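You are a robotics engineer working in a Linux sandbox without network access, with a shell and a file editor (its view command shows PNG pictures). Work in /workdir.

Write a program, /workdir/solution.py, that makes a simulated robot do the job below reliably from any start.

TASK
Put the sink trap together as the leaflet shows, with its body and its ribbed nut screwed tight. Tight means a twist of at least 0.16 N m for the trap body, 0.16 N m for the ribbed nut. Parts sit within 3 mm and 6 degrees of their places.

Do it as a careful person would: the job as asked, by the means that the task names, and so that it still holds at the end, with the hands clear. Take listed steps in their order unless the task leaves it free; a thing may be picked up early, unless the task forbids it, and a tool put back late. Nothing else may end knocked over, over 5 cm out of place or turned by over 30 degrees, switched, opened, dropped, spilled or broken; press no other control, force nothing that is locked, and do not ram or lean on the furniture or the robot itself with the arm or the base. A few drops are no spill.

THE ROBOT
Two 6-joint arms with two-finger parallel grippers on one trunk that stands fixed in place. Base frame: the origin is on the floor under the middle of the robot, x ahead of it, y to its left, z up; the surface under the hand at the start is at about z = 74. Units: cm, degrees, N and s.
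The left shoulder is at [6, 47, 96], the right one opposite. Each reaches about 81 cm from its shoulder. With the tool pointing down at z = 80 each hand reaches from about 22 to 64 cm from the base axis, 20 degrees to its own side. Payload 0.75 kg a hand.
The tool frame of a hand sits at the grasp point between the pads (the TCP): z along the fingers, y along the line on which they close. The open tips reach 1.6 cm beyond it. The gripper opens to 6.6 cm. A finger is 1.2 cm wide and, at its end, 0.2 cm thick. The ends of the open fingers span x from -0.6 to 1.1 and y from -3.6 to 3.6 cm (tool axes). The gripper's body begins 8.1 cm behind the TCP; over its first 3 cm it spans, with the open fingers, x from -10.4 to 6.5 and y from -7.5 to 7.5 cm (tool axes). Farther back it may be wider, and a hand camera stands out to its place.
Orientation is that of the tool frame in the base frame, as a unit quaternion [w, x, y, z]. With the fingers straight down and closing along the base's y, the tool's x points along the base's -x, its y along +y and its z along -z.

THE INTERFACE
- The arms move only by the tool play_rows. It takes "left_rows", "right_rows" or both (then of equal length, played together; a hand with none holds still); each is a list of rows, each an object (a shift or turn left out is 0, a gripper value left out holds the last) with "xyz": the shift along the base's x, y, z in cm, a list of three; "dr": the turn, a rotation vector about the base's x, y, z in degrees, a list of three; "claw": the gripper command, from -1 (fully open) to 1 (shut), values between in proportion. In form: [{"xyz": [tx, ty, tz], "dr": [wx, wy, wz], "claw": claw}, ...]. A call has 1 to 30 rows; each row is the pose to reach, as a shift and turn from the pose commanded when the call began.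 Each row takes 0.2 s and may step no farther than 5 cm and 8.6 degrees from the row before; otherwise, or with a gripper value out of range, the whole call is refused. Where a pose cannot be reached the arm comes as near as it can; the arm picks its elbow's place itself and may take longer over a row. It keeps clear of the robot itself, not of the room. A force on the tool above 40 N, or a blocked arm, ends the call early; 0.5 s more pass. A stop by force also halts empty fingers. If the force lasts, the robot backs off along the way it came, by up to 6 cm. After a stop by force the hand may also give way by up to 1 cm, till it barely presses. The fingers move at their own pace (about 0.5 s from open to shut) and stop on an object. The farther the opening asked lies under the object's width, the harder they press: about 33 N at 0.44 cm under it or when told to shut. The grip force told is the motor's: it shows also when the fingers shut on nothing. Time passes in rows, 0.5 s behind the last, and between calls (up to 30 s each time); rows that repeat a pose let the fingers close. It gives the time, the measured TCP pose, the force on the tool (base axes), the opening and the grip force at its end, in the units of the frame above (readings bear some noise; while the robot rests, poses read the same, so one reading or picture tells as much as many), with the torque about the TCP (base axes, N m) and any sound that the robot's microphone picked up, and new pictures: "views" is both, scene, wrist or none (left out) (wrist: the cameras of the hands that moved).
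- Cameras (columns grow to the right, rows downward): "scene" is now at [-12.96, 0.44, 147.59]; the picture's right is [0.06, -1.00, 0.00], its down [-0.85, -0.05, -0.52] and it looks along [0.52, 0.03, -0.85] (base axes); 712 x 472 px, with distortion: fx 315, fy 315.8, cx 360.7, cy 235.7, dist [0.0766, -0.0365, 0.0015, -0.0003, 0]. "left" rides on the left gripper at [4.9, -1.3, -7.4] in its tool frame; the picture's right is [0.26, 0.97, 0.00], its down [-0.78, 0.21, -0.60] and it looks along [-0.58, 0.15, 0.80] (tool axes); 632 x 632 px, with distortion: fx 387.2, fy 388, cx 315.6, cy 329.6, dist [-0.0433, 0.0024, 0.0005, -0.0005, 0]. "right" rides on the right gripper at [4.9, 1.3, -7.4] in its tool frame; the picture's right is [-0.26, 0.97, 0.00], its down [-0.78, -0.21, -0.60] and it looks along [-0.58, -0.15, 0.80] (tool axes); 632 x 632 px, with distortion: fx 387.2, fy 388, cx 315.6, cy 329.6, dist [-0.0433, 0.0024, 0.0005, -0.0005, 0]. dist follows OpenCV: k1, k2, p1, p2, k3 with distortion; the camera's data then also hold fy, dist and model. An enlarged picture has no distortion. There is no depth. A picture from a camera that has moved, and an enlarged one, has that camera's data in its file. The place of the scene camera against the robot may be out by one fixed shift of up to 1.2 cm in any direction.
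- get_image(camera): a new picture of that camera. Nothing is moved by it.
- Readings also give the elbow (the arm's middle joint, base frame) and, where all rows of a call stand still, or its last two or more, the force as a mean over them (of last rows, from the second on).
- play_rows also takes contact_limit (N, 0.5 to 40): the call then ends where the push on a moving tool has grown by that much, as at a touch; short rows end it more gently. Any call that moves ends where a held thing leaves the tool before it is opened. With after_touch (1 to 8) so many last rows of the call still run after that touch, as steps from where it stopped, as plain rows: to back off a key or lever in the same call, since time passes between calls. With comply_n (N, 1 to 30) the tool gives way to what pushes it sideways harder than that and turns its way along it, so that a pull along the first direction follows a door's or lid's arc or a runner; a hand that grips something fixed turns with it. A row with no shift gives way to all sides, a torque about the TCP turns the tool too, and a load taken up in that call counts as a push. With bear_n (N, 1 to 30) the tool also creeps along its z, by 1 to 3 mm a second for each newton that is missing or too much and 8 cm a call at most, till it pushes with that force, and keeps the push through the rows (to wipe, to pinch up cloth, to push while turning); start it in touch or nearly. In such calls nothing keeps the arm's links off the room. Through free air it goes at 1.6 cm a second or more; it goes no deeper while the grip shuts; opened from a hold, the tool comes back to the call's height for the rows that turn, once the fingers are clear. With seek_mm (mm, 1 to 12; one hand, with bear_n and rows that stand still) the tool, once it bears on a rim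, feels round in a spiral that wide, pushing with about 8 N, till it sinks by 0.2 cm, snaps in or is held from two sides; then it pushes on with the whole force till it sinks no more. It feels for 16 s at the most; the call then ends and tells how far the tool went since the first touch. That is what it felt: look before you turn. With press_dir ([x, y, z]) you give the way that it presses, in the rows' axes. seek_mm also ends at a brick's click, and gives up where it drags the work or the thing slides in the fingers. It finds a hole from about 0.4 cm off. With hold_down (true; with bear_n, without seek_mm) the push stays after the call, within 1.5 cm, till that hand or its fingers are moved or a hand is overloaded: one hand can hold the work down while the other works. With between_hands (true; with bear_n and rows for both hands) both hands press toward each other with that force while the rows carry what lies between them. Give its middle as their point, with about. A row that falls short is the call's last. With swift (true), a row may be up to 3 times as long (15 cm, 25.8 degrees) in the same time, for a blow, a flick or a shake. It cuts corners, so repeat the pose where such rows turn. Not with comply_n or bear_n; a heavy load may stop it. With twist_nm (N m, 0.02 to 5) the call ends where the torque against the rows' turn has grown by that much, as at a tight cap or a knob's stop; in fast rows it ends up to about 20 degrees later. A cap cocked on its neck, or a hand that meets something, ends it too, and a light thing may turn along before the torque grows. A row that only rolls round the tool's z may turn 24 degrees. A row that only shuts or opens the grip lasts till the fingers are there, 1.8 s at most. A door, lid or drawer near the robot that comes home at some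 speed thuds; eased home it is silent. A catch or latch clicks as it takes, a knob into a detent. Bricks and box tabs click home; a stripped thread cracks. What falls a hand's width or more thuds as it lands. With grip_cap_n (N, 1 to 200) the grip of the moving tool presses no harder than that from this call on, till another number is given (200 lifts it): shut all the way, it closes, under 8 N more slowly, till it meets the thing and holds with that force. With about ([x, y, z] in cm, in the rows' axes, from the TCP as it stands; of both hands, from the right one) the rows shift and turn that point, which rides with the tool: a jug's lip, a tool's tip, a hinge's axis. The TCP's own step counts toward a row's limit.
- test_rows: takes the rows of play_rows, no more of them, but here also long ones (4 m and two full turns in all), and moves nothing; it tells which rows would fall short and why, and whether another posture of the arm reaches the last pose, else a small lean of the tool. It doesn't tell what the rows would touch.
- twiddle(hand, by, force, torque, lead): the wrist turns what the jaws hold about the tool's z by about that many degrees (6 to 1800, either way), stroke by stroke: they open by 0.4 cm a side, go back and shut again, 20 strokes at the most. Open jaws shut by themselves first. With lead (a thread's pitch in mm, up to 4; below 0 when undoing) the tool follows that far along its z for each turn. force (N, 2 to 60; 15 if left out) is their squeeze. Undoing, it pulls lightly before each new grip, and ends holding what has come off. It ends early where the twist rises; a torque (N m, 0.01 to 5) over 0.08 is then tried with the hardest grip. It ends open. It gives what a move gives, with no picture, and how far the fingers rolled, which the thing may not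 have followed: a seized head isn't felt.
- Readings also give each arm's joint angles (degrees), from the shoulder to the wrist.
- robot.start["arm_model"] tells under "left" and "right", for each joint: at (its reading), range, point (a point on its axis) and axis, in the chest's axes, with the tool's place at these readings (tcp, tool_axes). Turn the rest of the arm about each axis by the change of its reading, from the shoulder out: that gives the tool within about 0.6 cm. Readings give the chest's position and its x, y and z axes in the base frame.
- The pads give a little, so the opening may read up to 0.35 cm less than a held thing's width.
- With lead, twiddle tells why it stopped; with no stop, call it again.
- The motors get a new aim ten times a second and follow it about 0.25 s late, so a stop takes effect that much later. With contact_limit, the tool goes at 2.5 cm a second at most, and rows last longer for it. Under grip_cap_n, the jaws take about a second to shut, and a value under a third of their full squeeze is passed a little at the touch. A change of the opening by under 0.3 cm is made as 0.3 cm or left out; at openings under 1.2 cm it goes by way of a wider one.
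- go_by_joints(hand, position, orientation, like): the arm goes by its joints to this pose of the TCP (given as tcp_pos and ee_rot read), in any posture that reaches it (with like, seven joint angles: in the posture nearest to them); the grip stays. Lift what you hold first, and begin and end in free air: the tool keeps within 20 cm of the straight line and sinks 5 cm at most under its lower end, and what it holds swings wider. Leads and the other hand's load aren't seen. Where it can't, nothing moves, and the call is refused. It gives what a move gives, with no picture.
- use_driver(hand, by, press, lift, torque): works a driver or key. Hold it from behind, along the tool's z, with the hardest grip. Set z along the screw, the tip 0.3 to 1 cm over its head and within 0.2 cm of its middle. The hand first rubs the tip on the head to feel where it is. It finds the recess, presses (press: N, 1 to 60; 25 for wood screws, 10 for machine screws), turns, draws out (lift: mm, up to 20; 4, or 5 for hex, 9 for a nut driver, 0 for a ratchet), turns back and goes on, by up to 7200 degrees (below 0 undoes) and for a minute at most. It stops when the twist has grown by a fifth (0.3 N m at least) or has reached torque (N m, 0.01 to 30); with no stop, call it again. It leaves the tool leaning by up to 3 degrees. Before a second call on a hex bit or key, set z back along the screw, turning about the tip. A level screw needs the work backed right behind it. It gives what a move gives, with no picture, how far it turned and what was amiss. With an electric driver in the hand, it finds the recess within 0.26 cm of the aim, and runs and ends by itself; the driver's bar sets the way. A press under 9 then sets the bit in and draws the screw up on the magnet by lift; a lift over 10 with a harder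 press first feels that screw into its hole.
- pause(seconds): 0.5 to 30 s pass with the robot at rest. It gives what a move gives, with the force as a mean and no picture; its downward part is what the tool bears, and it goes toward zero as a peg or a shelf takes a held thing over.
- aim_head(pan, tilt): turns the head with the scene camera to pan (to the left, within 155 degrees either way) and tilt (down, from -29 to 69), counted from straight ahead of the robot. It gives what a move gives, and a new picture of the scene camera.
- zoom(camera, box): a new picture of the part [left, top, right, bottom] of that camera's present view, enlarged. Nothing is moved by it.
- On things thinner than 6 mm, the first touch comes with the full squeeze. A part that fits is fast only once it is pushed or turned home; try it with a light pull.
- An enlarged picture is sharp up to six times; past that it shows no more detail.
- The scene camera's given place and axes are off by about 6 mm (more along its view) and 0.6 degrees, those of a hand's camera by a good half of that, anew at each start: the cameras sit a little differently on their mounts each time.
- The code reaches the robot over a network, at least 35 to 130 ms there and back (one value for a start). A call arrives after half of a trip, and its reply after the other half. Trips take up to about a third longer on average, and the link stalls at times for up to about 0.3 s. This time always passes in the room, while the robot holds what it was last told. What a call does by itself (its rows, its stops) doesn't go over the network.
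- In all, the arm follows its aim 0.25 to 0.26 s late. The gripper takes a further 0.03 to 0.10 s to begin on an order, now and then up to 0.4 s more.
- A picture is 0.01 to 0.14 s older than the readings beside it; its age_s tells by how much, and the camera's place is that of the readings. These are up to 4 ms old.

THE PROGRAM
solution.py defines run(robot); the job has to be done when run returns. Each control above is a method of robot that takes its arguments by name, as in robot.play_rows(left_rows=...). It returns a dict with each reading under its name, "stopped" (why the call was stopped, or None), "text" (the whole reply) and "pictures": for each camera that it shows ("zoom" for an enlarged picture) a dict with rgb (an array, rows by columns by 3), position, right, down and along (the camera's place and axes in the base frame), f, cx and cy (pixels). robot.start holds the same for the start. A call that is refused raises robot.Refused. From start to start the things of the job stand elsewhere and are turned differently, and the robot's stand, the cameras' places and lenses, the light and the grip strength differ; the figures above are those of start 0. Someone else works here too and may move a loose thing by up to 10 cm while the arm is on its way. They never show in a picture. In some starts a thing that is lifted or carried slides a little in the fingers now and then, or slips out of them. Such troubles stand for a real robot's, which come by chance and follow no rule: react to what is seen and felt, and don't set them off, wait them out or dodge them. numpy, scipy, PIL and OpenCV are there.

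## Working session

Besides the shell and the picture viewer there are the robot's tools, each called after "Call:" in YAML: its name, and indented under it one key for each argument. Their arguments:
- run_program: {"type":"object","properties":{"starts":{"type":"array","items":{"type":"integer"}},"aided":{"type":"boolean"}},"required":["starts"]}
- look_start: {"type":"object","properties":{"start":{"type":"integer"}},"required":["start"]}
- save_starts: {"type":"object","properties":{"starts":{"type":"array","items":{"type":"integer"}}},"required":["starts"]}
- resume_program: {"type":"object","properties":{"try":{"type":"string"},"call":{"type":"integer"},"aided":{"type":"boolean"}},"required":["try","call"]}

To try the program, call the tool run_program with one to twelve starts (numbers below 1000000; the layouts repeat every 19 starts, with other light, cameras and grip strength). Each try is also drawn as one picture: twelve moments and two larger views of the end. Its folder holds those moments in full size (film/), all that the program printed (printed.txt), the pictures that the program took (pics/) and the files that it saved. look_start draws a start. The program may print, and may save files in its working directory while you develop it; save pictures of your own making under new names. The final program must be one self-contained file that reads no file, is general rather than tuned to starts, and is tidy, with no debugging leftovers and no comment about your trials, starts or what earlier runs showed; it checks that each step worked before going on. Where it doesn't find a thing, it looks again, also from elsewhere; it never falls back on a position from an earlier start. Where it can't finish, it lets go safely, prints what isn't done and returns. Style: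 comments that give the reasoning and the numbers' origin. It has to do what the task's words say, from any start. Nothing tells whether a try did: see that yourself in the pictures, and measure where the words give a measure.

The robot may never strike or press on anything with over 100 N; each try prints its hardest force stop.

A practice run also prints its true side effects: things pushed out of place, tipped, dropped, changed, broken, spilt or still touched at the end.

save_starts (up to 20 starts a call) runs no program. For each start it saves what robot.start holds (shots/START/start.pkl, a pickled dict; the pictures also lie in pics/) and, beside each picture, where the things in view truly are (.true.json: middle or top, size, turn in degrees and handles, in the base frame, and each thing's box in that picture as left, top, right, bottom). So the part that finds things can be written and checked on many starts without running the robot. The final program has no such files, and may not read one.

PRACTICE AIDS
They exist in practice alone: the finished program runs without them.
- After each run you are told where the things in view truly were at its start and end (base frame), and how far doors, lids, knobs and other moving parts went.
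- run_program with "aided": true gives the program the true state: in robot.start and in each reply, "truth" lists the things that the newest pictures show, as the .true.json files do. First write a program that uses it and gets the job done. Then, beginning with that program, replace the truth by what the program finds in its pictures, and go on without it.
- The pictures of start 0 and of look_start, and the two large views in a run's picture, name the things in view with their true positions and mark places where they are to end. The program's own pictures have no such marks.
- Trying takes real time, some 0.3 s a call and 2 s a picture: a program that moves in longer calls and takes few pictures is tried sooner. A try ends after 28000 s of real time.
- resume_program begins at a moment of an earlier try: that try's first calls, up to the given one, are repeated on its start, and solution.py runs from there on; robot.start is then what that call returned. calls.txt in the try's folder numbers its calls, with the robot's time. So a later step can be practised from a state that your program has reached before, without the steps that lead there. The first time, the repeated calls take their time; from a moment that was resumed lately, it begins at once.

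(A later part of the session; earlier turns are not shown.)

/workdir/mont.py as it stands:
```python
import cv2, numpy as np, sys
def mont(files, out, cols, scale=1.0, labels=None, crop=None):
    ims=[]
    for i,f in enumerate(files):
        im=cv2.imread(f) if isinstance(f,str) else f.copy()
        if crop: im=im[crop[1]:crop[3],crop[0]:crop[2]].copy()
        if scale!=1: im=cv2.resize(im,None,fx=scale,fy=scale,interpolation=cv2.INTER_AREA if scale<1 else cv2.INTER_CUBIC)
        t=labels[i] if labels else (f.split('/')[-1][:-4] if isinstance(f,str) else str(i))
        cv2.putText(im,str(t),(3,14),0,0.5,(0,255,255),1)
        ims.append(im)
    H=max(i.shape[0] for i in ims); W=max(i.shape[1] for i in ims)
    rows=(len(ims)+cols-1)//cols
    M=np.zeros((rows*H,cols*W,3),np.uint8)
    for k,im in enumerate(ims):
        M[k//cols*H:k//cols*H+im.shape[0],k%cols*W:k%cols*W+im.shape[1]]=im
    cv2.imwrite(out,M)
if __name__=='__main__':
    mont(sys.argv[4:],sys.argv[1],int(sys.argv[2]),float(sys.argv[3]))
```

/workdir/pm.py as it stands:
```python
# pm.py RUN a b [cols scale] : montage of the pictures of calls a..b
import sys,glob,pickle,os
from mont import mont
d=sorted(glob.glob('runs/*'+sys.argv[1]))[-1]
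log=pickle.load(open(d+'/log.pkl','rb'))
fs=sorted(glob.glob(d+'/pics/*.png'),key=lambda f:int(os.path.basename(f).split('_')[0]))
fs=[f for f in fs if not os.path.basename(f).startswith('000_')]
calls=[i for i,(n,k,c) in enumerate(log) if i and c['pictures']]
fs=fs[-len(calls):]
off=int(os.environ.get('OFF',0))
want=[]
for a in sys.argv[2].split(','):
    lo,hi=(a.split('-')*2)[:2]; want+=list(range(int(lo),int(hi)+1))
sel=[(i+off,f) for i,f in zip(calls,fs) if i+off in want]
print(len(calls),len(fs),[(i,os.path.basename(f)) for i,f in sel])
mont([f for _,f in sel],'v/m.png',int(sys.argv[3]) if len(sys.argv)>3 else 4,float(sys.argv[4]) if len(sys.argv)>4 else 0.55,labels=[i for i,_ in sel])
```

Call:
run_program:
  starts: [49,68,76,58,59,60,63,51,55,64,50,48]
  aided: true

```text
start 49: the program ran to its end; ended at 1603 s after 770 calls; force stops 0; side effects: none; picture: runs/049_start49/film.png
truly, at the start (base frame, cm): dirt basket middle [30.4, 18.8, 78.2], turned 14.0 degrees; trap seal middle [29.5, 11.5, 75.8], turned -90.0 degrees; inlet pipe middle [45.9, 7.8, 79.0], turned 69.0 degrees; pipe washer middle [29.5, -18.5, 75.9], turned -90.0 degrees; waste socket middle [45.2, -11.8, 76.8], turned 132.0 degrees; waste grid middle [34.3, -1.3, 75.7], turned 8.0 degrees; waste stopper middle [41.4, -22.5, 76.4], turned -151.0 degrees; trap body middle [55.7, 30.0, 77.2], turned 23.0 degrees; ribbed nut middle [35.0, -31.3, 75.9], turned -108.0 degrees; trap bowl middle [42.0, -3.5, 77.6], turned -90.0 degrees; prep board middle [38.0, -3.5, 74.8], turned -90.0 degrees; leaflet middle [69.1, -2.8, 87.3], turned -93.0 degrees
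truly, at the end (base frame, cm): inlet pipe middle [25.1, -11.3, 89.4], turned -28.0 degrees; waste socket middle [25.1, -11.4, 93.9], turned 155.0 degrees; waste grid middle [25.1, -11.3, 95.2], turned 1.0 degrees; waste stopper middle [25.1, -11.3, 96.2], turned 36.0 degrees; trap body middle [23.9, -10.5, 83.4], turned 145.0 degrees; ribbed nut middle [25.1, -11.3, 87.3], turned 12.0 degrees; trap bowl middle [25.1, -11.3, 77.6], turned 115.0 degrees
To fit the body: the body isn't where it was.
To fit the washer: the right arm was stopped (stopped in row 3 (right hand): the held thing left the tool; the commanded pose is now the measured one).
left: [] twists [0.39, 0.32] calls 770 t 1602.8 real 2474

start 68: the program ran to its end; ended at 3622 s after 608 calls; force stops 0; side effects: none; picture: runs/049_start68/film.png
truly, at the start (base frame, cm): dirt basket middle [30.4, 18.8, 78.2], turned 14.0 degrees; trap seal middle [29.5, 11.5, 75.8], turned -90.0 degrees; inlet pipe middle [45.9, 7.8, 79.0], turned 69.0 degrees; pipe washer middle [29.5, -18.5, 75.9], turned -90.0 degrees; waste socket middle [45.2, -11.8, 76.8], turned 132.0 degrees; waste grid middle [34.3, -1.3, 75.7], turned 8.0 degrees; waste stopper middle [41.4, -22.5, 76.4], turned -151.0 degrees; trap body middle [55.7, 29.9, 77.2], turned 23.0 degrees; ribbed nut middle [35.0, -31.3, 75.9], turned -108.0 degrees; trap bowl middle [42.0, -3.5, 77.6], turned -90.0 degrees; prep board middle [38.0, -3.5, 74.8], turned -90.0 degrees; leaflet middle [69.1, -2.8, 87.3], turned -93.0 degrees
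truly, at the end (base frame, cm): dirt basket middle [26.3, -8.1, 78.6], turned 142.0 degrees; trap seal middle [26.2, -8.1, 79.2], turned -108.0 degrees; inlet pipe middle [45.9, 7.8, 79.0], turned 69.0 degrees; pipe washer middle [29.5, -18.5, 75.9], turned -90.0 degrees; waste socket middle [45.2, -11.8, 76.8], turned 132.0 degrees; waste grid middle [34.3, -1.3, 75.7], turned 8.0 degrees; waste stopper middle [41.4, -22.5, 76.4], turned -151.0 degrees; trap body middle [55.7, 29.9, 77.2], turned 23.0 degrees; ribbed nut middle [35.0, -31.3, 75.9], turned -108.0 degrees; trap bowl middle [26.2, -8.1, 77.6], turned -136.0 degrees
To fit the body: the body isn't where it was.
To fit the body: the body isn't to be found.
To fit the body: the body isn't to be found.
To fit the body: the body isn't where it was.
To fit the body: the body isn't to be found.
To fit the body: the body isn't to be found.
To fit the body: the body isn't to be found.
To fit the body: the body isn't to be found.
left: ['fit the body'] twists [0.0, 0.0] calls 608 t 3622.4 real 5543

start 76: the program ran to its end; ended at 1266 s after 686 calls; force stops 0; side effects: none; picture: runs/049_start76/film.png
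truly, at the start (base frame, cm): dirt basket middle [37.0, 23.5, 78.2], turned -110.0 degrees; trap seal middle [29.5, 11.5, 75.8], turned -90.0 degrees; inlet pipe middle [50.6, 2.9, 79.0], turned 33.0 degrees; pipe washer middle [29.5, -18.5, 75.9], turned -90.0 degrees; waste socket middle [49.8, -4.6, 76.8], turned 69.0 degrees; waste grid middle [39.1, -20.7, 75.7], turned 122.0 degrees; waste stopper middle [40.8, -41.9, 76.4], turned 60.0 degrees; trap body middle [37.2, 7.7, 77.4], turned -85.0 degrees; ribbed nut middle [48.6, -31.0, 75.9], turned 177.0 degrees; trap bowl middle [42.0, -3.5, 77.6], turned -90.0 degrees; prep board middle [38.0, -3.5, 74.8], turned -90.0 degrees; leaflet middle [67.9, 5.2, 87.3], turned -92.0 degrees
truly, at the end (base frame, cm): inlet pipe middle [24.8, -5.5, 89.4], turned -78.0 degrees; pipe washer middle [24.8, -5.6, 87.7], turned -176.0 degrees; waste socket middle [24.8, -5.5, 93.9], turned 95.0 degrees; waste grid middle [24.8, -5.6, 95.2], turned -66.0 degrees; waste stopper middle [24.8, -5.5, 96.2], turned -95.0 degrees; trap body middle [25.0, -4.1, 83.4], turned 83.0 degrees; ribbed nut middle [24.8, -5.5, 87.3], turned -83.0 degrees; trap bowl middle [24.8, -5.5, 77.6], turned 79.0 degrees
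left: [] twists [0.37, 0.34] calls 686 t 1265.8 real 1908

start 58: the program ran to its end; ended at 1220 s after 692 calls; force stops 0; side effects: none; picture: runs/049_start58/film.png
truly, at the start (base frame, cm): dirt basket middle [45.5, 9.1, 78.2], turned 125.0 degrees; trap seal middle [29.5, 16.5, 75.8], turned -90.0 degrees; inlet pipe middle [51.0, 40.2, 79.0], turned 58.0 degrees; pipe washer middle [29.5, -13.5, 75.9], turned -90.0 degrees; waste socket middle [52.3, -27.9, 76.8], turned -42.0 degrees; waste grid middle [30.1, 0.6, 75.7], turned -37.0 degrees; waste stopper middle [30.3, -20.6, 76.4], turned 95.0 degrees; trap body middle [49.1, 17.2, 77.4], turned 6.0 degrees; ribbed nut middle [28.4, -29.5, 75.9], turned 14.0 degrees; trap bowl middle [42.0, 1.5, 77.6], turned -90.0 degrees; prep board middle [38.0, 1.5, 74.8], turned -90.0 degrees; leaflet middle [68.3, 0.1, 87.3], turned -98.0 degrees
truly, at the end (base frame, cm): inlet pipe middle [38.1, -4.8, 89.4], turned -46.0 degrees; waste socket middle [38.1, -4.8, 93.9], turned -2.0 degrees; waste grid middle [38.2, -4.8, 95.2], turned -39.0 degrees; waste stopper middle [38.1, -4.8, 96.2], turned -44.0 degrees; trap body middle [36.9, -4.0, 83.4], turned 146.0 degrees; ribbed nut middle [38.1, -4.8, 87.3], turned 118.0 degrees
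left: [] twists [0.41, 0.32] calls 692 t 1220.1 real 1870

start 59: the program ran to its end; ended at 1281 s after 720 calls; force stops 0; side effects: none; picture: runs/049_start59/film.png
truly, at the start (base frame, cm): dirt basket middle [39.8, 22.8, 78.2], turned 151.0 degrees; trap seal middle [34.5, 6.5, 75.8], turned -90.0 degrees; inlet pipe middle [56.2, -3.0, 79.0], turned -78.0 degrees; pipe washer middle [34.5, -23.5, 75.9], turned -90.0 degrees; waste socket middle [42.4, -47.5, 76.8], turned -65.0 degrees; waste grid middle [55.4, -38.7, 75.7], turned 102.0 degrees; waste stopper middle [35.2, -14.9, 76.4], turned -168.0 degrees; trap body middle [56.4, 21.6, 77.4], turned -147.0 degrees; ribbed nut middle [43.8, -38.8, 75.9], turned 164.0 degrees; trap bowl middle [47.0, -8.5, 77.6], turned -90.0 degrees; prep board middle [43.0, -8.5, 74.8], turned -90.0 degrees
truly, at the end (base frame, cm): dirt basket middle [29.6, -5.5, 78.6], turned 88.0 degrees; inlet pipe middle [29.6, -5.4, 89.4], turned 155.0 degrees; waste socket middle [29.6, -5.4, 93.9], turned -154.0 degrees; waste grid middle [29.6, -5.4, 95.2], turned 164.0 degrees; waste stopper middle [29.7, -5.5, 96.2], turned 72.0 degrees; trap body middle [28.2, -5.3, 83.4], turned 176.0 degrees; ribbed nut middle [29.6, -5.4, 87.3], turned -147.0 degrees
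left: [] twists [0.32, 0.34] calls 720 t 1280.9 real 1957

start 60: the program ran to its end; ended at 1257 s after 693 calls; force stops 0; side effects: none; picture: runs/049_start60/film.png
truly, at the start (base frame, cm): dirt basket middle [52.8, 3.8, 78.2], turned 10.0 degrees; trap seal middle [34.5, 6.5, 75.8], turned -90.0 degrees; inlet pipe middle [55.8, 28.4, 79.0], turned 153.0 degrees; pipe washer middle [34.5, -23.5, 75.9], turned -90.0 degrees; waste socket middle [34.8, -5.7, 76.8], turned -177.0 degrees; waste grid middle [33.0, -43.3, 75.7], turned 95.0 degrees; waste stopper middle [49.0, -22.6, 76.4], turned 29.0 degrees; trap body middle [38.0, 25.7, 77.4], turned -127.0 degrees; ribbed nut middle [55.4, -15.5, 75.9], turned -80.0 degrees; trap bowl middle [47.0, -8.5, 77.6], turned -90.0 degrees; prep board middle [43.0, -8.5, 74.8], turned -90.0 degrees; leaflet middle [73.4, -3.2, 87.3], turned -92.0 degrees
truly, at the end (base frame, cm): dirt basket middle [42.2, 5.7, 78.6], turned -54.0 degrees; inlet pipe middle [42.1, 5.7, 89.4], turned 106.0 degrees; waste socket middle [42.1, 5.8, 93.9], turned 154.0 degrees; waste grid middle [42.1, 5.7, 95.2], turned -86.0 degrees; waste stopper middle [42.0, 5.7, 96.2], turned -49.0 degrees; trap body middle [41.1, 4.8, 83.4], turned -141.0 degrees; ribbed nut middle [42.2, 5.7, 87.3], turned -118.0 degrees
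left: [] twists [0.36, 0.35] calls 693 t 1257.3 real 1891

start 63: the program ran to its end; ended at 1297 s after 705 calls; force stops 0; side effects: none; picture: runs/049_start63/film.png
truly, at the start (base frame, cm): dirt basket middle [38.4, 33.5, 78.2], turned 126.0 degrees; trap seal middle [34.5, 16.5, 75.8], turned -90.0 degrees; inlet pipe middle [56.0, 38.6, 79.0], turned -144.0 degrees; pipe washer middle [34.5, -13.5, 75.9], turned -90.0 degrees; waste socket middle [50.5, -36.9, 76.8], turned -131.0 degrees; waste grid middle [51.5, -22.0, 75.7], turned 137.0 degrees; waste stopper middle [47.1, -5.8, 76.4], turned 10.0 degrees; trap body middle [48.4, 21.4, 77.4], turned -71.0 degrees; ribbed nut middle [38.2, -2.2, 75.9], turned -168.0 degrees; trap bowl middle [47.0, 1.5, 77.6], turned -90.0 degrees; prep board middle [43.0, 1.5, 74.8], turned -90.0 degrees; leaflet middle [72.3, 9.1, 87.3], turned -93.0 degrees
truly, at the end (base frame, cm): dirt basket middle [29.2, 7.3, 78.6], turned 165.0 degrees; inlet pipe middle [29.2, 7.4, 89.4], turned 58.0 degrees; waste socket middle [29.2, 7.4, 93.9], turned 126.0 degrees; waste grid middle [29.2, 7.3, 95.2], turned -169.0 degrees; waste stopper middle [29.2, 7.3, 96.2], turned 27.0 degrees; trap body middle [30.0, 6.2, 83.4], turned -55.0 degrees; ribbed nut middle [29.2, 7.3, 87.3], turned 52.0 degrees; trap bowl middle [29.2, 7.3, 77.6], turned 147.0 degrees
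left: [] twists [0.36, 0.4] calls 705 t 1296.8 real 1949

start 51: the program ran to its end; ended at 1233 s after 704 calls; force stops 0; side effects: none; picture: runs/049_start51/film.png
truly, at the start (base frame, cm): dirt basket middle [44.4, 20.1, 78.2], turned 1.0 degrees; trap seal middle [34.5, 11.5, 75.8], turned -90.0 degrees; inlet pipe middle [51.9, 5.1, 79.0], turned 87.0 degrees; pipe washer middle [34.5, -18.5, 75.9], turned -90.0 degrees; waste socket middle [38.2, -28.2, 76.8], turned 23.0 degrees; waste grid middle [45.7, -37.4, 75.7], turned 106.0 degrees; waste stopper middle [55.9, -29.8, 76.4], turned -95.0 degrees; trap body middle [48.1, 29.6, 77.4], turned 66.0 degrees; ribbed nut middle [38.8, -8.7, 75.9], turned 110.0 degrees; trap bowl middle [47.0, -3.5, 77.6], turned -90.0 degrees; prep board middle [43.0, -3.5, 74.8], turned -90.0 degrees; leaflet middle [70.6, -8.6, 87.3], turned -92.0 degrees
truly, at the end (base frame, cm): dirt basket middle [30.3, -1.5, 78.6], turned 72.0 degrees; trap seal middle [30.4, -1.5, 79.2], turned -172.0 degrees; inlet pipe middle [30.3, -1.5, 89.4], turned 39.0 degrees; waste socket middle [30.3, -1.5, 93.9], turned -143.0 degrees; waste grid middle [30.3, -1.5, 95.2], turned -58.0 degrees; waste stopper middle [30.3, -1.5, 96.2], turned -50.0 degrees; trap body middle [28.9, -1.8, 83.4], turned -165.0 degrees; ribbed nut middle [30.3, -1.5, 87.3], turned 83.0 degrees
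To fit the basket: the basket isn't where it was.
left: [] twists [0.42, 0.33] calls 704 t 1233.1 real 1844

start 55: the program ran to its end; ended at 1229 s after 684 calls; force stops 0; side effects: none; picture: runs/049_start55/film.png
truly, at the start (base frame, cm): dirt basket middle [49.2, 38.2, 78.2], turned 81.0 degrees; trap seal middle [29.5, 16.5, 75.8], turned -90.0 degrees; inlet pipe middle [37.1, 35.7, 79.0], turned 60.0 degrees; pipe washer middle [29.5, -13.5, 75.9], turned -90.0 degrees; waste socket middle [28.7, -7.2, 76.8], turned 7.0 degrees; waste grid middle [40.9, -18.1, 75.7], turned 150.0 degrees; waste stopper middle [41.9, -32.5, 76.4], turned 41.0 degrees; trap body middle [41.3, 20.6, 77.4], turned -33.0 degrees; ribbed nut middle [29.3, -32.8, 75.9], turned 65.0 degrees; trap bowl middle [42.0, 1.5, 77.6], turned -90.0 degrees; prep board middle [38.0, 1.5, 74.8], turned -90.0 degrees; leaflet middle [67.8, 9.0, 87.3], turned -91.0 degrees
truly, at the end (base frame, cm): dirt basket middle [25.7, 5.2, 78.6], turned -77.0 degrees; inlet pipe middle [25.7, 5.2, 89.4], turned 142.0 degrees; waste socket middle [25.7, 5.3, 93.9], turned -123.0 degrees; waste grid middle [25.7, 5.3, 95.2], turned 36.0 degrees; waste stopper middle [25.7, 5.3, 96.2], turned -58.0 degrees; trap body middle [25.2, 6.5, 83.4], turned 111.0 degrees; ribbed nut middle [25.7, 5.2, 87.3], turned -48.0 degrees; trap bowl middle [25.7, 5.2, 77.6], turned -158.0 degrees
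left: [] twists [0.41, 0.34] calls 684 t 1229.4 real 1866

start 64: the program ran to its end; ended at 2567 s after 555 calls; force stops 0; side effects: none; picture: runs/049_start64/film.png
truly, at the start (base frame, cm): dirt basket middle [42.5, 31.5, 78.2], turned -172.0 degrees; trap seal middle [29.5, 16.5, 75.8], turned -90.0 degrees; inlet pipe middle [31.1, 6.2, 79.0], turned -109.0 degrees; pipe washer middle [29.5, -13.5, 75.9], turned -90.0 degrees; waste socket middle [41.6, -7.5, 76.8], turned -117.0 degrees; waste grid middle [46.1, -27.4, 75.7], turned -132.0 degrees; waste stopper middle [34.8, -24.7, 76.4], turned -126.0 degrees; trap body middle [51.2, 38.6, 77.4], turned 83.0 degrees; ribbed nut middle [30.3, -39.1, 75.9], turned 147.0 degrees; trap bowl middle [42.0, 1.5, 77.6], turned -90.0 degrees; prep board middle [38.0, 1.5, 74.8], turned -90.0 degrees; leaflet middle [66.5, -8.0, 87.3], turned -92.0 degrees
truly, at the end (base frame, cm): dirt basket middle [27.5, -2.0, 78.6], turned -9.0 degrees; trap seal middle [27.4, -2.0, 79.2], turned -100.0 degrees; inlet pipe middle [31.1, 6.2, 79.0], turned -109.0 degrees; pipe washer middle [29.5, -13.5, 75.9], turned -90.0 degrees; waste socket middle [41.6, -7.5, 76.8], turned -117.0 degrees; waste grid middle [46.1, -27.4, 75.7], turned -132.0 degrees; waste stopper middle [34.8, -24.7, 76.4], turned -126.0 degrees; trap body middle [42.7, 22.7, 79.1], turned 141.0 degrees; ribbed nut middle [30.3, -39.1, 75.9], turned 147.0 degrees
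To fit the body: the body isn't seen over the bowl.
To fit the body: the left arm was stopped (stopped in row 14 (left hand): the held thing left the tool; the commanded pose is now the measured one).
To fit the body: the body isn't to be found.
To fit the body: the body isn't to be found.
To fit the body: the body isn't to be found.
To fit the body: the body isn't to be found.
To fit the body: the body isn't to be found.
left: ['fit the body'] twists [0.0, 0.0] calls 555 t 2567.2 real 3840

start 50: the program ran to its end; ended at 1114 s after 604 calls; force stops 0; side effects: none; picture: runs/049_start50/film.png
truly, at the start (base frame, cm): dirt basket middle [57.5, 32.8, 78.2], turned 48.0 degrees; trap seal middle [34.5, 16.5, 75.8], turned -90.0 degrees; inlet pipe middle [54.4, 11.7, 79.0], turned 135.0 degrees; pipe washer middle [34.5, -13.5, 75.9], turned -90.0 degrees; waste socket middle [48.8, -8.8, 76.8], turned 100.0 degrees; waste grid middle [43.2, -40.6, 75.7], turned -14.0 degrees; waste stopper middle [35.7, -20.7, 76.4], turned 91.0 degrees; trap body middle [45.3, 23.2, 77.4], turned 86.0 degrees; ribbed nut middle [48.0, -31.0, 75.9], turned 5.0 degrees; trap bowl middle [47.0, 1.5, 77.6], turned -90.0 degrees; prep board middle [43.0, 1.5, 74.8], turned -90.0 degrees; leaflet middle [74.2, 5.0, 87.3], turned -86.0 degrees
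truly, at the end (base frame, cm): trap seal middle [31.4, 0.0, 79.2], turned 163.0 degrees; inlet pipe middle [31.3, 0.0, 89.4], turned 108.0 degrees; pipe washer middle [34.4, -13.1, 75.9], turned -92.0 degrees; waste socket middle [48.8, -8.8, 76.8], turned 100.0 degrees; waste grid middle [43.2, -40.6, 75.7], turned -14.0 degrees; waste stopper middle [35.7, -20.7, 76.4], turned 91.0 degrees; trap body middle [29.9, 0.2, 83.4], turned 175.0 degrees; ribbed nut middle [48.0, -31.0, 75.9], turned 5.0 degrees
To screw the body tight: the fingers didn't get the body.
To fit the washer: the hand met something at the washer.
To fit the washer: the hand met something at the washer.
To fit the washer: the hand met something at the washer.
To fit the washer: the hand met something at the washer.
To fit the washer: the hand met something at the washer.
To fit the washer: the hand met something at the washer.
To fit the washer: the hand met something at the washer.
To fit the washer: the hand met something at the washer.
left: ['fit the washer'] twists [0.34, 0.0] calls 604 t 1113.5 real 1546

start 48: the program ran to its end; ended at 1402 s after 749 calls; force stops 0; side effects: none; picture: runs/049_start48/film.png
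truly, at the start (base frame, cm): dirt basket middle [58.6, 24.2, 78.2], turned -91.0 degrees; trap seal middle [34.5, 11.5, 75.8], turned -90.0 degrees; inlet pipe middle [53.3, 3.0, 79.0], turned -91.0 degrees; pipe washer middle [34.5, -18.5, 75.9], turned -90.0 degrees; waste socket middle [35.5, -41.2, 76.8], turned 149.0 degrees; waste grid middle [34.7, -29.8, 75.7], turned 110.0 degrees; waste stopper middle [49.2, -10.9, 76.4], turned -34.0 degrees; trap body middle [34.1, 25.7, 77.4], turned 136.0 degrees; ribbed nut middle [33.9, -5.3, 75.9], turned -17.0 degrees; trap bowl middle [47.0, -3.5, 77.6], turned -90.0 degrees; prep board middle [43.0, -3.5, 74.8], turned -90.0 degrees
truly, at the end (base frame, cm): trap seal middle [39.0, 4.0, 79.2], turned -144.0 degrees; inlet pipe middle [39.0, 4.0, 89.4], turned -113.0 degrees; pipe washer middle [39.0, 4.0, 87.7], turned 91.0 degrees; waste socket middle [39.0, 4.0, 93.9], turned 47.0 degrees; waste grid middle [39.0, 4.0, 95.2], turned -4.0 degrees; waste stopper middle [39.0, 4.0, 96.2], turned -19.0 degrees; trap body middle [39.5, 2.7, 83.4], turned -70.0 degrees; ribbed nut middle [39.0, 4.0, 87.3], turned 168.0 degrees
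To fit the seal: the seal isn't in its place.
To fit the nut: the nut isn't where it was.
left: [] twists [0.33, 0.38] calls 749 t 1402.1 real 2021
```

```bash
cd /workdir; cat lg.sh; for r in 23 24 26 27 28 29 31 33 34 35 37; do echo "#### $r"; grep -E "TROUBLE|!!|inspect.*False|search.*\*\*|stroke.* 0\.[1-9][0-9] [-0-9]" runs/048_start$r/out.txt | grep -vE "stroke [0-9]+ 1 0.00" | cut -c1-230; done
```

```text
#!/bin/bash
# lg.sh RUNDIR-suffix [pattern to drop] : compact log
d=$(ls -d /workdir/runs/*$1 | tail -1); echo $d; grep -v "${2:-^     m \|^    glide}" $d/out.txt | cut -c1-${W:-200} | tail -${N:-100}
#### 23
  stroke 372 1 0.36 -150:-0.00/10 -151:0.01/27 -136:0.00/12 -136:0.03/2 -136:-0.01/2 -136:0.07/16 -131:0.31/27 -125:0.40/21 -125:-0.01/6 -125:-0.05/6
  inspect 468 washer True False [-0.05  0.04  4.26] lean 10.0 wash[41.6, -3.7] t11 z89.1 pipe[41.6, -3.7] t0 z85.2
  stroke 626 1 0.32 -150:0.01/7 -150:0.11/28 -91:0.09/19 -31:0.06/23 28:0.32/19 28:-0.08/1 28:0.06/27 33:0.33/20 39:0.30/18 45:0.31/19 45:-0.06/2 45:0.05/4
#### 24
  stroke 310 1 0.42 150:0.01/7 150:-0.01/16 90:0.02/15 30:0.05/17 -30:0.04/17 -89:0.10/19 -139:-0.10/5 -139:0.03/3 -139:0.03/4 -139:0.04/26 -144:0.41/24 -149:0.44/23 -150:-0.05/1 -149:0.00/6
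  stroke 548 1 0.32 150:-0.01/8 150:0.01/21 90:0.03/19 31:0.04/19 -29:0.10/19 -89:0.13/20 -149:0.25/13 -149:-0.04/1 -148:0.06/21 -154:0.21/22 -159:0.32/19 -165:0.23/21 -171:0.33/17 -172:-0.04/3 -171:-0.03/4
#### 26
  stroke 346 1 0.41 -150:-0.02/7 -150:-0.02/26 -90:0.03/25 -30:0.02/21 30:-0.00/22 87:-0.13/4 86:-0.00/6 86:0.01/6 86:0.02/25 91:0.38/22 96:0.45/21 97:-0.05/4 97:0.02/4
  stroke 577 1 0.38 -150:-0.02/5 -150:-0.02/24 -90:0.08/20 -31:0.05/17 29:0.16/20 88:0.37/20 88:-0.06/6 88:-0.01/25 93:0.36/17 98:0.40/22 99:-0.02/6 98:-0.01/4
#### 27
  stroke 328 1 0.34 -150:0.01/5 -150:-0.03/19 -125:-0.10/13 -125:0.06/7 -125:0.02/6 -125:-0.02/24 -121:0.32/24 -115:0.28/22 -109:0.35/21 -108:-0.07/5 -109:-0.03/6
  stroke 561 1 0.27 -150:-0.04/9 -150:-0.01/22 -90:0.06/17 -31:-0.02/14 30:0.07/22 90:0.15/16 149:0.28/17 149:-0.03/5 149:-0.01/23 153:0.19/26 160:0.16/22 166:0.20/15 171:0.34/20 171:-0.07/4 171:-0.04/5
#### 28
  stroke 312 1 0.42 150:0.03/5 150:0.03/22 90:0.04/23 30:0.10/24 -30:0.06/24 -85:-0.13/3 -85:0.04/3 -85:-0.02/2 -85:0.04/24 -90:0.21/17 -95:0.39/24 -101:0.46/20 -101:-0.08/3 -101:-0.01/1
  stroke 546 1 0.36 150:-0.07/5 150:-0.00/23 90:0.05/19 30:0.04/20 -29:0.24/22 -29:-0.02/3 -29:0.02/25 -34:0.24/22 -40:0.35/19 -46:0.37/19 -46:-0.05/4 -46:-0.01/3
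#### 29
  stroke 307 1 0.46 150:0.00/11 150:0.04/23 90:0.05/17 30:0.09/18 -29:0.08/21 -90:0.10/17 -144:-0.11/10 -143:0.03/12 -143:0.02/13 -143:0.04/26 -148:0.44/19 -153:0.47/25 -154:-0.02/12 -153:0.00/1
  stroke 543 1 0.34 150:-0.01/13 150:-0.01/21 91:0.05/20 30:0.08/18 -30:0.10/16 -88:0.34/14 -89:-0.06/6 -89:0.04/24 -94:0.14/23 -99:0.32/16 -105:0.35/15 -105:-0.04/10 -105:-0.05/9
#### 31
  inspect 157 seal True False [0.02 0.01 4.8 ] lean 10.3 seal[32.1, 0.1] t10 z79.0 bowl[32.1, 0.1] t0 z74.8
  stroke 310 1 0.31 150:-0.02/7 149:-0.12/24 90:0.00/17 30:0.00/16 -30:0.03/18 -90:0.06/17 -149:0.29/16 -149:-0.08/4 -149:-0.03/25 -154:0.23/18 -159:0.32/22 -165:0.30/20 -172:0.28/18 -172:-0.09/2 -172:-0.00/4
  stroke 543 1 0.33 149:-0.01/13 150:-0.07/29 90:-0.01/26 30:0.02/27 -29:0.14/23 -89:0.25/20 -89:-0.09/2 -89:-0.04/26 -93:0.31/20 -99:0.36/25 -100:-0.07/1 -99:-0.02/4
#### 33
  search 11 bowl[42.65  3.13] l0 bask[41.16 37.21] l0 seal[30.09 18.15] l1 body[43.29 22.83] l89 pipe[43.56 11.22] l0 wash[ 30.52 -11.57] l2 nut[ 39.52 -14.58] l0 sock[50.97 -0.92] l0 **grid stop[ 33.66 -38.77] l1
  search 34 body[42.61 20.06] l90 pipe[42.56  8.35] l0 **grid
  search 39 **grid
  search 75 **grid
  inspect 159 seal True False [-0.02  0.01  4.76] lean 10.2 seal[26.2, -2.9] t10 z78.9 bowl[26.2, -2.9] t0 z74.8
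  stroke 320 1 0.43 -150:0.00/5 -150:0.12/19 -91:0.09/25 -31:0.08/24 29:0.13/22 80:-0.04/8 80:0.03/5 80:-0.05/7 80:0.06/23 84:0.41/21 90:0.44/18 90:-0.05/6 90:-0.04/1
  stroke 554 1 0.44 -150:0.02/8 -150:0.08/22 -91:0.17/23 -31:0.11/26 29:0.09/21 48:-0.11/6 47:0.02/5 47:0.03/5 47:0.02/24 51:0.40/21 57:0.48/20 58:-0.03/6 57:-0.05/2
#### 34
  stroke 312 1 0.38 -150:-0.03/12 -150:-0.05/21 -90:0.04/26 -31:0.10/23 30:0.07/21 89:0.27/19 89:-0.08/2 89:-0.11/26 94:0.17/22 99:0.36/24 105:0.40/21 105:-0.05/4 105:-0.04/3
  stroke 547 1 0.34 -150:-0.02/6 -150:-0.03/21 -91:0.03/21 -30:0.04/22 30:0.01/19 52:-0.01/8 52:0.01/3 52:-0.00/2 52:-0.07/25 56:0.29/18 62:0.20/21 68:0.34/17 74:0.34/16 74:-0.03/1 74:-0.06/2
#### 35
  stroke 312 1 0.37 150:-0.03/10 150:-0.10/21 90:0.09/23 30:0.07/20 -30:0.04/19 -89:0.19/19 -148:0.30/17 -149:-0.07/4 -149:0.01/26 -153:0.27/21 -158:0.47/25 -159:-0.09/4 -159:-0.02/9
  inspect 405 washer True False [-0.09  0.04  7.79] lean 10.1 wash[40.7, 5.9] t11 z92.5 pipe[40.7, 5.9] t0 z85.2
  stroke 569 1 0.37 150:-0.02/9 150:-0.03/22 90:0.07/25 31:0.05/24 -29:0.18/19 -89:0.25/20 -89:0.03/8 -89:0.03/26 -93:0.37/21 -99:0.37/18 -100:-0.11/6 -99:0.02/7
#### 37
  inspect 160 seal True False [-0.   -0.    4.91] lean 13.4 seal[30.8, -3.3] t13 z78.9 bowl[30.8, -3.3] t0 z74.8
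  stroke 319 1 0.31 -150:-0.02/5 -150:0.04/25 -90:0.06/21 -30:0.02/20 30:-0.00/22 88:-0.04/8 88:-0.00/1 88:-0.01/3 88:-0.04/26 93:0.21/23 99:0.31/17 104:0.32/19 111:0.21/17 117:0.26/18 123:0.30/16 123:-0.05/2 123:-0.03/1
  inspect 413 washer True False [-0.    0.03  7.73] lean 8.1 wash[30.4, -4.0] t9 z92.6 pipe[30.4, -4.0] t0 z85.2
  stroke 576 1 0.33 -150:0.00/10 -150:-0.03/24 -90:-0.00/19 -30:0.03/17 29:0.17/22 89:0.21/23 89:-0.10/1 90:-0.07/25 94:0.20/24 100:0.34/18 106:0.31/16 106:-0.03/1 106:-0.03/2
  inspect 624 socket True False [-0.01 -0.03  6.45] lean 0.6 sock[29.5, -4.6] t0 z91.9 pipe[29.5, -4.6] t0 z85.2
  TROUBLE 624 the socket isn't in its place
```

```bash
cd /workdir; N=60 ./lg.sh 049_start68 | head -70; grep "^     m.* body" runs/049_start68/out.txt | head -30
```

```text
/workdir/runs/049_start68
  search 421 **body
  search 423 **body
  search 426 **body
  search 428 **body
  search 431 **body
  search 434 **body
  search 437 **body
  search 440 **body
  TROUBLE 441 the body isn't to be found
== fit the body (again)  t 2301.9 n 444 (call 444)
  search 448 **body
  inspect 456 body False False [0.  0.  5.5] lean 0.0 body[55.7, 29.9] t93 z72.7 bowl[26.2, -8.1] t0 z74.8
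  inspect 458 seal True True [-0.01  0.05  4.21] lean 0.1 seal[26.2, -8.1] t0 z79.0 bowl[26.2, -8.1] t0 z74.8
  search 464 **body
  search 467 **body
  search 470 **body
  search 473 **body
  search 476 **body
  search 478 **body
  search 481 **body
  search 483 **body
  search 486 **body
  search 489 **body
  search 492 **body
  search 495 **body
  TROUBLE 496 the body isn't to be found
== fit the body (again)  t 2718.3 n 499 (call 499)
  search 503 **body
  inspect 511 body False False [0.  0.  5.5] lean 0.0 body[55.7, 29.9] t93 z72.7 bowl[26.2, -8.1] t0 z74.8
  inspect 513 seal True True [-0.    0.04  4.19] lean 0.1 seal[26.2, -8.1] t0 z79.0 bowl[26.2, -8.1] t0 z74.8
  search 519 **body
  search 522 **body
  search 525 **body
  search 528 **body
  search 531 **body
  search 533 **body
  search 536 **body
  search 538 **body
  search 541 **body
  search 544 **body
  search 547 **body
  search 550 **body
  TROUBLE 551 the body isn't to be found
== fit the body (again)  t 3168.6 n 554 (call 554)
  search 558 **body
  inspect 566 body False False [0.  0.  5.5] lean 0.0 body[55.7, 29.9] t93 z72.7 bowl[26.2, -8.1] t0 z74.8
  inspect 568 seal True True [-0.02  0.05  4.2 ] lean 0.2 seal[26.2, -8.1] t0 z79.0 bowl[26.2, -8.1] t0 z74.8
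  search 574 **body
  search 577 **body
  search 580 **body
  search 583 **body
  search 586 **body
  search 588 **body
  search 591 **body
  search 593 **body
  search 596 **body
  search 599 **body
  search 602 **body
  search 605 **body
  TROUBLE 606 the body isn't to be found
     m 237 right body - 0.17/38 [0. 0. 0.] rot 0.0 lean 84.0 [ 61.21 -22.83  76.57]
     m 237 right body - 0.26/43 [0. 0. 0.] rot 0.0 lean 84.0 [ 61.21 -22.83  76.57]
     m 255 left body - 0.24/53 [0. 0. 0.] rot 0.0 lean 0.5 [25.58 -7.96 80.34]
     m 255 right body - 0.17/65 [0. 0. 0.] rot 0.0 lean 0.5 [25.58 -7.96 80.34]
     m 255 left body - 0.22/59 [0. 0. 0.] rot 0.0 lean 13.5 [25.84 -7.13 80.55]
     m 255 right body - 0.19/75 [0. 0. 0.] rot 0.0 lean 13.5 [25.84 -7.13 80.55]
     m 255 left body - 0.20/52 [0. 0. 0.] rot 0.0 lean 14.1 [26.41 -8.22 80.56]
     m 255 right body - 0.18/67 [0. 0. 0.] rot 0.0 lean 14.1 [26.41 -8.22 80.56]
     m 255 left body - 0.20/52 [0. 0. 0.] rot 0.0 lean 14.1 [26.41 -8.23 79.96]
     m 255 right body - 0.18/66 [0. 0. 0.] rot 0.0 lean 14.1 [26.41 -8.23 79.96]
     m 255 left body - 0.21/46 [0. 0. 0.] rot 0.0 lean 13.8 [26.43 -7.78 79.95]
     m 255 right body - 0.15/64 [0. 0. 0.] rot 0.0 lean 13.8 [26.43 -7.78 79.95]
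     m 255 left body - 0.26/53 [0. 0. 0.] rot 0.0 lean 0.5 [25.58 -7.96 80.84]
     m 255 right body - 0.17/66 [0. 0. 0.] rot 0.0 lean 0.5 [25.58 -7.96 80.84]
     m 255 left body - 0.16/48 [0. 0. 0.] rot 0.0 lean 25.8 [26.9  -7.66 80.84]
     m 255 right body - 0.13/67 [0. 0. 0.] rot 0.0 lean 25.8 [26.9  -7.66 80.84]
     m 310 left body - 0.24/55 [0. 0. 0.] rot 0.0 lean 0.6 [25.55 -8.   80.32]
     m 310 right body - 0.19/75 [0. 0. 0.] rot 0.0 lean 0.6 [25.55 -8.   80.32]
     m 310 left body - 0.23/46 [0. 0. 0.] rot 0.0 lean 13.8 [26.4  -7.82 79.94]
     m 310 right body - 0.17/65 [0. 0. 0.] rot 0.0 lean 13.8 [26.4  -7.82 79.94]
     m 310 left body - 0.19/62 [0. 0. 0.] rot 0.0 lean 14.6 [25.73 -8.85 80.55]
     m 310 right body - 0.20/71 [0. 0. 0.] rot 0.0 lean 14.6 [25.73 -8.85 80.55]
     m 310 left body - 0.15/48 [0. 0. 0.] rot 0.0 lean 25.8 [26.87 -7.71 80.82]
     m 310 right body - 0.13/67 [0. 0. 0.] rot 0.0 lean 25.8 [26.87 -7.71 80.82]
     m 310 left body - 0.19/52 [0. 0. 0.] rot 0.0 lean 14.1 [26.38 -8.27 80.54]
     m 310 right body - 0.19/65 [0. 0. 0.] rot 0.0 lean 14.1 [26.38 -8.27 80.54]
     m 310 left body - 0.27/50 [0. 0. 0.] rot 0.0 lean 0.6 [25.55 -8.   80.82]
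     m 310 right body - 0.21/77 [0. 0. 0.] rot 0.0 lean 0.6 [25.55 -8.   80.82]
     m 310 left body - 0.21/55 [0. 0. 0.] rot 0.0 lean 13.4 [25.82 -7.17 80.53]
     m 310 right body - 0.19/75 [0. 0. 0.] rot 0.0 lean 13.4 [25.82 -7.17 80.53]
```

```bash
cd /workdir; N=400 ./lg.sh 049_start68 | head -50;  N=400 ./lg.sh 049_start49 | head -60
```

```text
/workdir/runs/049_start68
== stand the bowl  t 2.2 n 2 (call 2)
  search 11 bowl[42.16 -4.35] l0 bask[30.61 18.05] l0 seal[29.77 10.74] l0 **body pipe[46.08  6.97] l0 wash[ 29.65 -19.43] l2 nut[ 35.06 -32.22] l0 sock[ 45.33 -12.68] l0 grid[34.41 -2.13] l0 stop[ 41
  search 34 **body
  board [37.5 -3. ] boar[38.0, -3.5] t0 z74.0? [ 0.2   0.97 -1.07  1.49  3.32  0.22] [ 0.41  0.5  -0.48 -1.13  1.38  3.36]
  errors bow[-0.3  0.2] bas[-0.4  0.2] sea[-0.5  0.2] pip[-0.3  0.2] was[-0.3  0. ] nut[-0.2  0. ] soc[-0.3  0.2] gri[-0.4  0.2] sto[-0.2  0.1]
== stand the bowl  t 86.1 n 35 (call 35)
  search 39 **body
  search 41 **body
  search 44 **body
  search 47 **body
  search 50 **body
  search 53 **body
  search 55 **body
  search 58 **body
  search 60 **body
  search 63 **body
  search 66 **body
  search 69 **body
  search 72 **body
  pick bowl left cost 2.4 slant 25 q [-58.  50.  67.  13.  40. -29.] -> [-68.  44.  80. -11.  33.  23.] [25.7  -7.97 74.8 ] bowl[42.0, -3.5] t0 z74.8
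  held 87 5.64 lean 0.1 bowl[41.9, -3.4] t0 z76.5
== stand the bowl  t 501.9 n 100 (call 100)
  search 106 **body
== fit the basket  t 521.3 n 107 (call 107)
  search 111 **body
  pick basket left cost 0.9 slant 25 q [-44.  31.  96. -10.  76. 161.] -> [-71.  40.  80.   4.  35.  -8.] [25.56 -7.98 75.16] bask[30.4, 18.8] t0 z74.8
  held 125 0.86 lean 0.7 bask[30.5, 18.7] t1 z76.7
   aim 131 [-0.03 -0.08  6.9 ] lean 0.9 bask[26.1, -8.1] t1 z81.6 bowl[26.1, -8.1] t0 z74.8
   aim 136 [-0.28 -0.13  5.93] lean 1.0 bask[25.9, -7.9] t1 z80.6 bowl[26.1, -8.1] t0 z74.8
  inspect 156 basket True True [0.17 0.01 0.43] lean 1.1 bask[26.3, -8.1] t0 z75.2 bowl[26.2, -8.1] t0 z74.8
== fit the seal  t 609.6 n 157 (call 157)
  search 164 **body
  pick seal left cost 0.4 slant 10 q [-53.  28. 112.  -1.  30.   3.] -> [-68.  49.  58.  -1.  63.   3.] [25.63 -8.03 81.12] seal[29.5, 11.5] t0 z75.6
  held 176 0.21 lean 2.4 seal[29.4, 11.5] t2 z77.6
   aim 181 [-0.03 -0.15  8.76] lean 0.6 seal[26.0, -8.2] t0 z83.5 bowl[26.2, -8.1] t0 z74.8
   aim 184 [ 0.   -0.12  7.81] lean 9.3 seal[26.0, -8.2] t9 z81.9 bowl[26.2, -8.1] t0 z74.8
   aim 193 [ 0.05 -0.04  5.44] lean 9.2 seal[26.1, -8.2] t9 z79.6 bowl[26.2, -8.1] t0 z74.8
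  inspect 197 seal True False [-0.    0.01  4.81] lean 12.3 seal[26.1, -8.1] t13 z78.8 bowl[26.2, -8.1] t0 z74.8
  inspect 213 seal True True [-0.01  0.05  4.2 ] lean 0.3 seal[26.2, -8.1] t0 z79.0 bowl[26.2, -8.1] t0 z74.8
== fit the body  t 709.5 n 214 (call 214)
  search 222 **body
  search 224 **body
  search 227 **body
  search 230 **body
  search 233 body[ 61.21 -22.83] l84
  pick body right cost 7.7 slant 90 q [ 30.  57.  52.  -0.  55. -67.] -> [  36.   50.   90.   74.  103. -142.] [25.59 -7.99 80.33] body[55.7, 29.9] t93 z72.7
  TROUBLE 237 the body isn't where it was
== fit the body (again)  t 900.0 n 242 (call 242)
  search 247 **body
/workdir/runs/049_start49
== stand the bowl  t 2.3 n 2 (call 2)
  search 11 bowl[42.43 -2.09] l0 bask[30.82 20.33] l0 seal[29.8  12.95] l1 **body pipe[46.39  9.27] l0 wash[ 29.93 -17.22] l2 nut[ 35.3  -29.99] l0 sock[ 45.63 -10.44] l0 grid[34.67  0.13] l0 stop[ 41
  search 34 **body
  board [37.5 -3. ] boar[38.0, -3.5] t0 z74.0? [ 0.35  0.82 -0.82  1.66  3.29  0.16] [ 0.28  0.85 -0.82 -0.92  1.24  2.83]
  errors bow[-0.2  0.4] bas[-0.4  0.4] sea[-0.4  0.3] pip[-0.3  0.5] was[-0.1  0.2] nut[-0.   0.2] soc[-0.1  0.4] gri[-0.3  0.3] sto[-0.   0.3]
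== stand the bowl  t 87.8 n 35 (call 35)
  search 39 **body
  search 41 **body
  search 44 **body
  search 47 **body
  search 50 body[ 61.6  -22.79] l84
  pick bowl left cost 2.5 slant 25 q [-57.  49.  68.   9.  38. -20.] -> [-67.  44.  79. -16.  34.  32.] [25.7  -7.97 74.8 ] bowl[42.0, -3.5] t0 z74.8
  held 65 5.71 lean 0.2 bowl[41.9, -3.5] t0 z76.6
== stand the bowl  t 289.9 n 78 (call 78)
== fit the basket  t 301.4 n 85 (call 85)
  pick basket left cost 0.9 slant 25 q [-43.  31.  98. -12.  74. 157.] -> [-70.  40.  80.  -3.  36.   6.] [25.61 -8.07 75.16] bask[30.4, 18.8] t0 z74.8
  held 103 0.88 lean 0.2 bask[30.4, 18.8] t0 z77.0
   aim 109 [-0.01 -0.08  7.11] lean 0.4 bask[26.0, -8.3] t0 z81.8 bowl[26.1, -8.2] t0 z74.8
   aim 115 [-0.12  0.01  5.87] lean 0.6 bask[26.1, -8.2] t0 z80.5 bowl[26.1, -8.2] t0 z74.8
  inspect 130 basket True True [ 0.13 -0.03  0.44] lean 1.4 bask[26.1, -8.3] t0 z75.2 bowl[26.1, -8.2] t0 z74.8
== fit the seal  t 373.5 n 131 (call 131)
  pick seal left cost 0.4 slant 10 q [-53.  28. 112.  -0.  30.   3.] -> [-68.  49.  58.  -0.  63.   3.] [25.6  -8.1  81.12] seal[29.5, 11.5] t0 z75.6
  held 151 0.26 lean 0.9 seal[29.5, 11.5] t0 z77.4
   aim 156 [-0.03 -0.09  8.81] lean 0.6 seal[26.0, -8.3] t0 z83.5 bowl[26.1, -8.2] t0 z74.8
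   aim 159 [ 0.06 -0.07  8.08] lean 9.2 seal[26.0, -8.3] t9 z82.2 bowl[26.1, -8.2] t0 z74.8
   aim 167 [ 0.08 -0.02  5.42] lean 9.2 seal[26.0, -8.3] t9 z79.6 bowl[26.1, -8.2] t0 z74.8
  inspect 171 seal True False [-0.01  0.02  4.81] lean 12.4 seal[26.1, -8.2] t13 z78.8 bowl[26.1, -8.2] t0 z74.8
  inspect 186 seal True True [-0.    0.05  4.2 ] lean 0.3 seal[26.1, -8.2] t0 z79.0 bowl[26.1, -8.2] t0 z74.8
== fit the body  t 464.7 n 187 (call 187)
  pick body right cost 7.5 slant 90 q [ 30.  58.  51.  -0.  55. -67.] -> [  38.   54.   80.   70.  109. -138.] [25.55 -8.08 80.31] body[55.7, 30.0] t93 z72.7
  TROUBLE 198 the body isn't where it was
== fit the body (again)  t 499.0 n 203 (call 203)
  search 208 **body
  inspect 216 body False False [-0.  -0.   5.5] lean 0.0 body[55.7, 30.0] t93 z72.7 bowl[26.1, -8.2] t0 z74.8
  inspect 218 seal True True [-0.01  0.06  4.2 ] lean 0.1 seal[26.1, -8.2] t0 z79.0 bowl[26.1, -8.2] t0 z74.8
  search 224 **body
  search 227 body[52.24 33.64] l95
  pick body left cost 7.7 slant 75 q [-31.  54.  61.  24.  75.  26.] -> [-51.  49.  77. -85.  72. 124.] [25.56 -8.07 80.32] body[55.7, 30.0] t93 z72.7
  held 243 3.87 lean 93.9 body[55.6, 29.9] t94 z74.5
   aim 249 [0.   0.11 8.61] lean 0.9 body[26.6, -9.7] t1 z83.3 bowl[26.1, -8.2] t0 z74.8
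   aim 256 [0.16 0.06 5.83] lean 0.6 body[26.6, -9.7] t1 z80.5 bowl[26.1, -8.2] t0 z74.8
  inspect 265 body True True [-0.    0.01  5.56] lean 0.2 body[26.6, -9.8] t0 z80.3 bowl[26.2, -8.4] t0 z74.8
== screw the body tight  t 693.6 n 266 (call 266)
  inspect 281 body True True [-0.01  0.    5.52] lean 0.1 body[26.6, -9.8] t0 z80.3 bowl[26.2, -8.4] t0 z74.8
  stroke 296 1 0.00 -150:-0.00/7 -150:0.03/24 -90:0.02/22 -30:0.02/24 30:0.08/20 90:0.06/20 150:0.04/20 150:0.01/3 150:-0.01/3
  inspect 299 body True True [-0.   -0.02  5.26] lean 0.0 body[27.5, -8.9] t0 z80.1 bowl[26.1, -8.6] t0 z74.8
  stroke 316 1 0.00 -150:-0.01/6 -150:0.00/19 -90:0.05/15 -30:0.10/22 30:0.05/16 89:0.13/16 149:0.13/18 149:-0.02/3 149:-0.03/2
  inspect 319 body True True [-0.03  0.01  5.01] lean 0.1 body[26.7, -7.9] t0 z79.8 bowl[25.9, -9.0] t0 z74.8
  stroke 336 1 0.00 -150:0.01/6 -150:-0.04/20 -90:0.11/18 -30:0.03/16 29:0.07/16 89:0.11/16 149:0.12/14 149:0.00/2 149:-0.03/4
  inspect 339 body True True [ 0.   -0.01  4.75] lean 0.1 body[25.1, -8.2] t0 z79.6 bowl[25.8, -9.5] t0 z74.8
  stroke 361 1 0.39 -150:0.03/6 -150:0.02/21 -90:-0.00/19 -30:0.05/18 29:0.10/19 89:0.09/18 117:-0.15/4 117:0.04/1 117:-0.04/4 117:-0.03/21 121:0.40/22 127:0.38/21 127:-0.04/2 127:-0.05/3
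  inspect 364 body True True [ 0.01 -0.01  4.55] lean 0.1 body[24.5, -10.7] t0 z79.4 bowl[25.7, -9.9] t0 z74.8
== fit the pipe  t 901.0 n 368 (call 368)
  pick pipe left cost 0.2 slant 25 q [-45.  36.  90.   2.  29.  -3.] -> [-71.  35.  69.  -2.  51.   5.] [25.11 -9.72 85.24] pipe[45.9, 7.8] t0 z74.8
  held 390 3.09 lean 0.4 pipe[45.8, 7.9] t0 z76.5
   aim 395 [-0.08 -0.07  9.49] lean 0.4 pipe[25.6, -9.9] t1 z88.8 body[24.5, -10.7] t0 z79.4
   aim 400 [-0.13 -0.01  8.2 ] lean 1.1 pipe[25.6, -9.9] t1 z87.5 body[24.5, -10.7] t0 z79.4
  inspect 414 pipe True True [ 0.07 -0.05  5.86] lean 1.0 pipe[25.7, -9.9] t0 z85.2 body[24.5, -10.7] t0 z79.4
== fit the washer  t 976.8 n 415 (call 415)
```

```bash
cd /workdir; python3 pm.py 049_start68 40-72 4 0.6
```

```text
231 231 [(41, '049_left.png'), (44, '053_right.png'), (47, '057_left.png'), (50, '061_right.png'), (53, '065_left.png'), (55, '068_left.png'), (58, '072_right.png'), (60, '075_right.png'), (63, '079_left.png'), (66, '083_right.png'), (69, '087_left.png'), (72, '091_right.png')]
```

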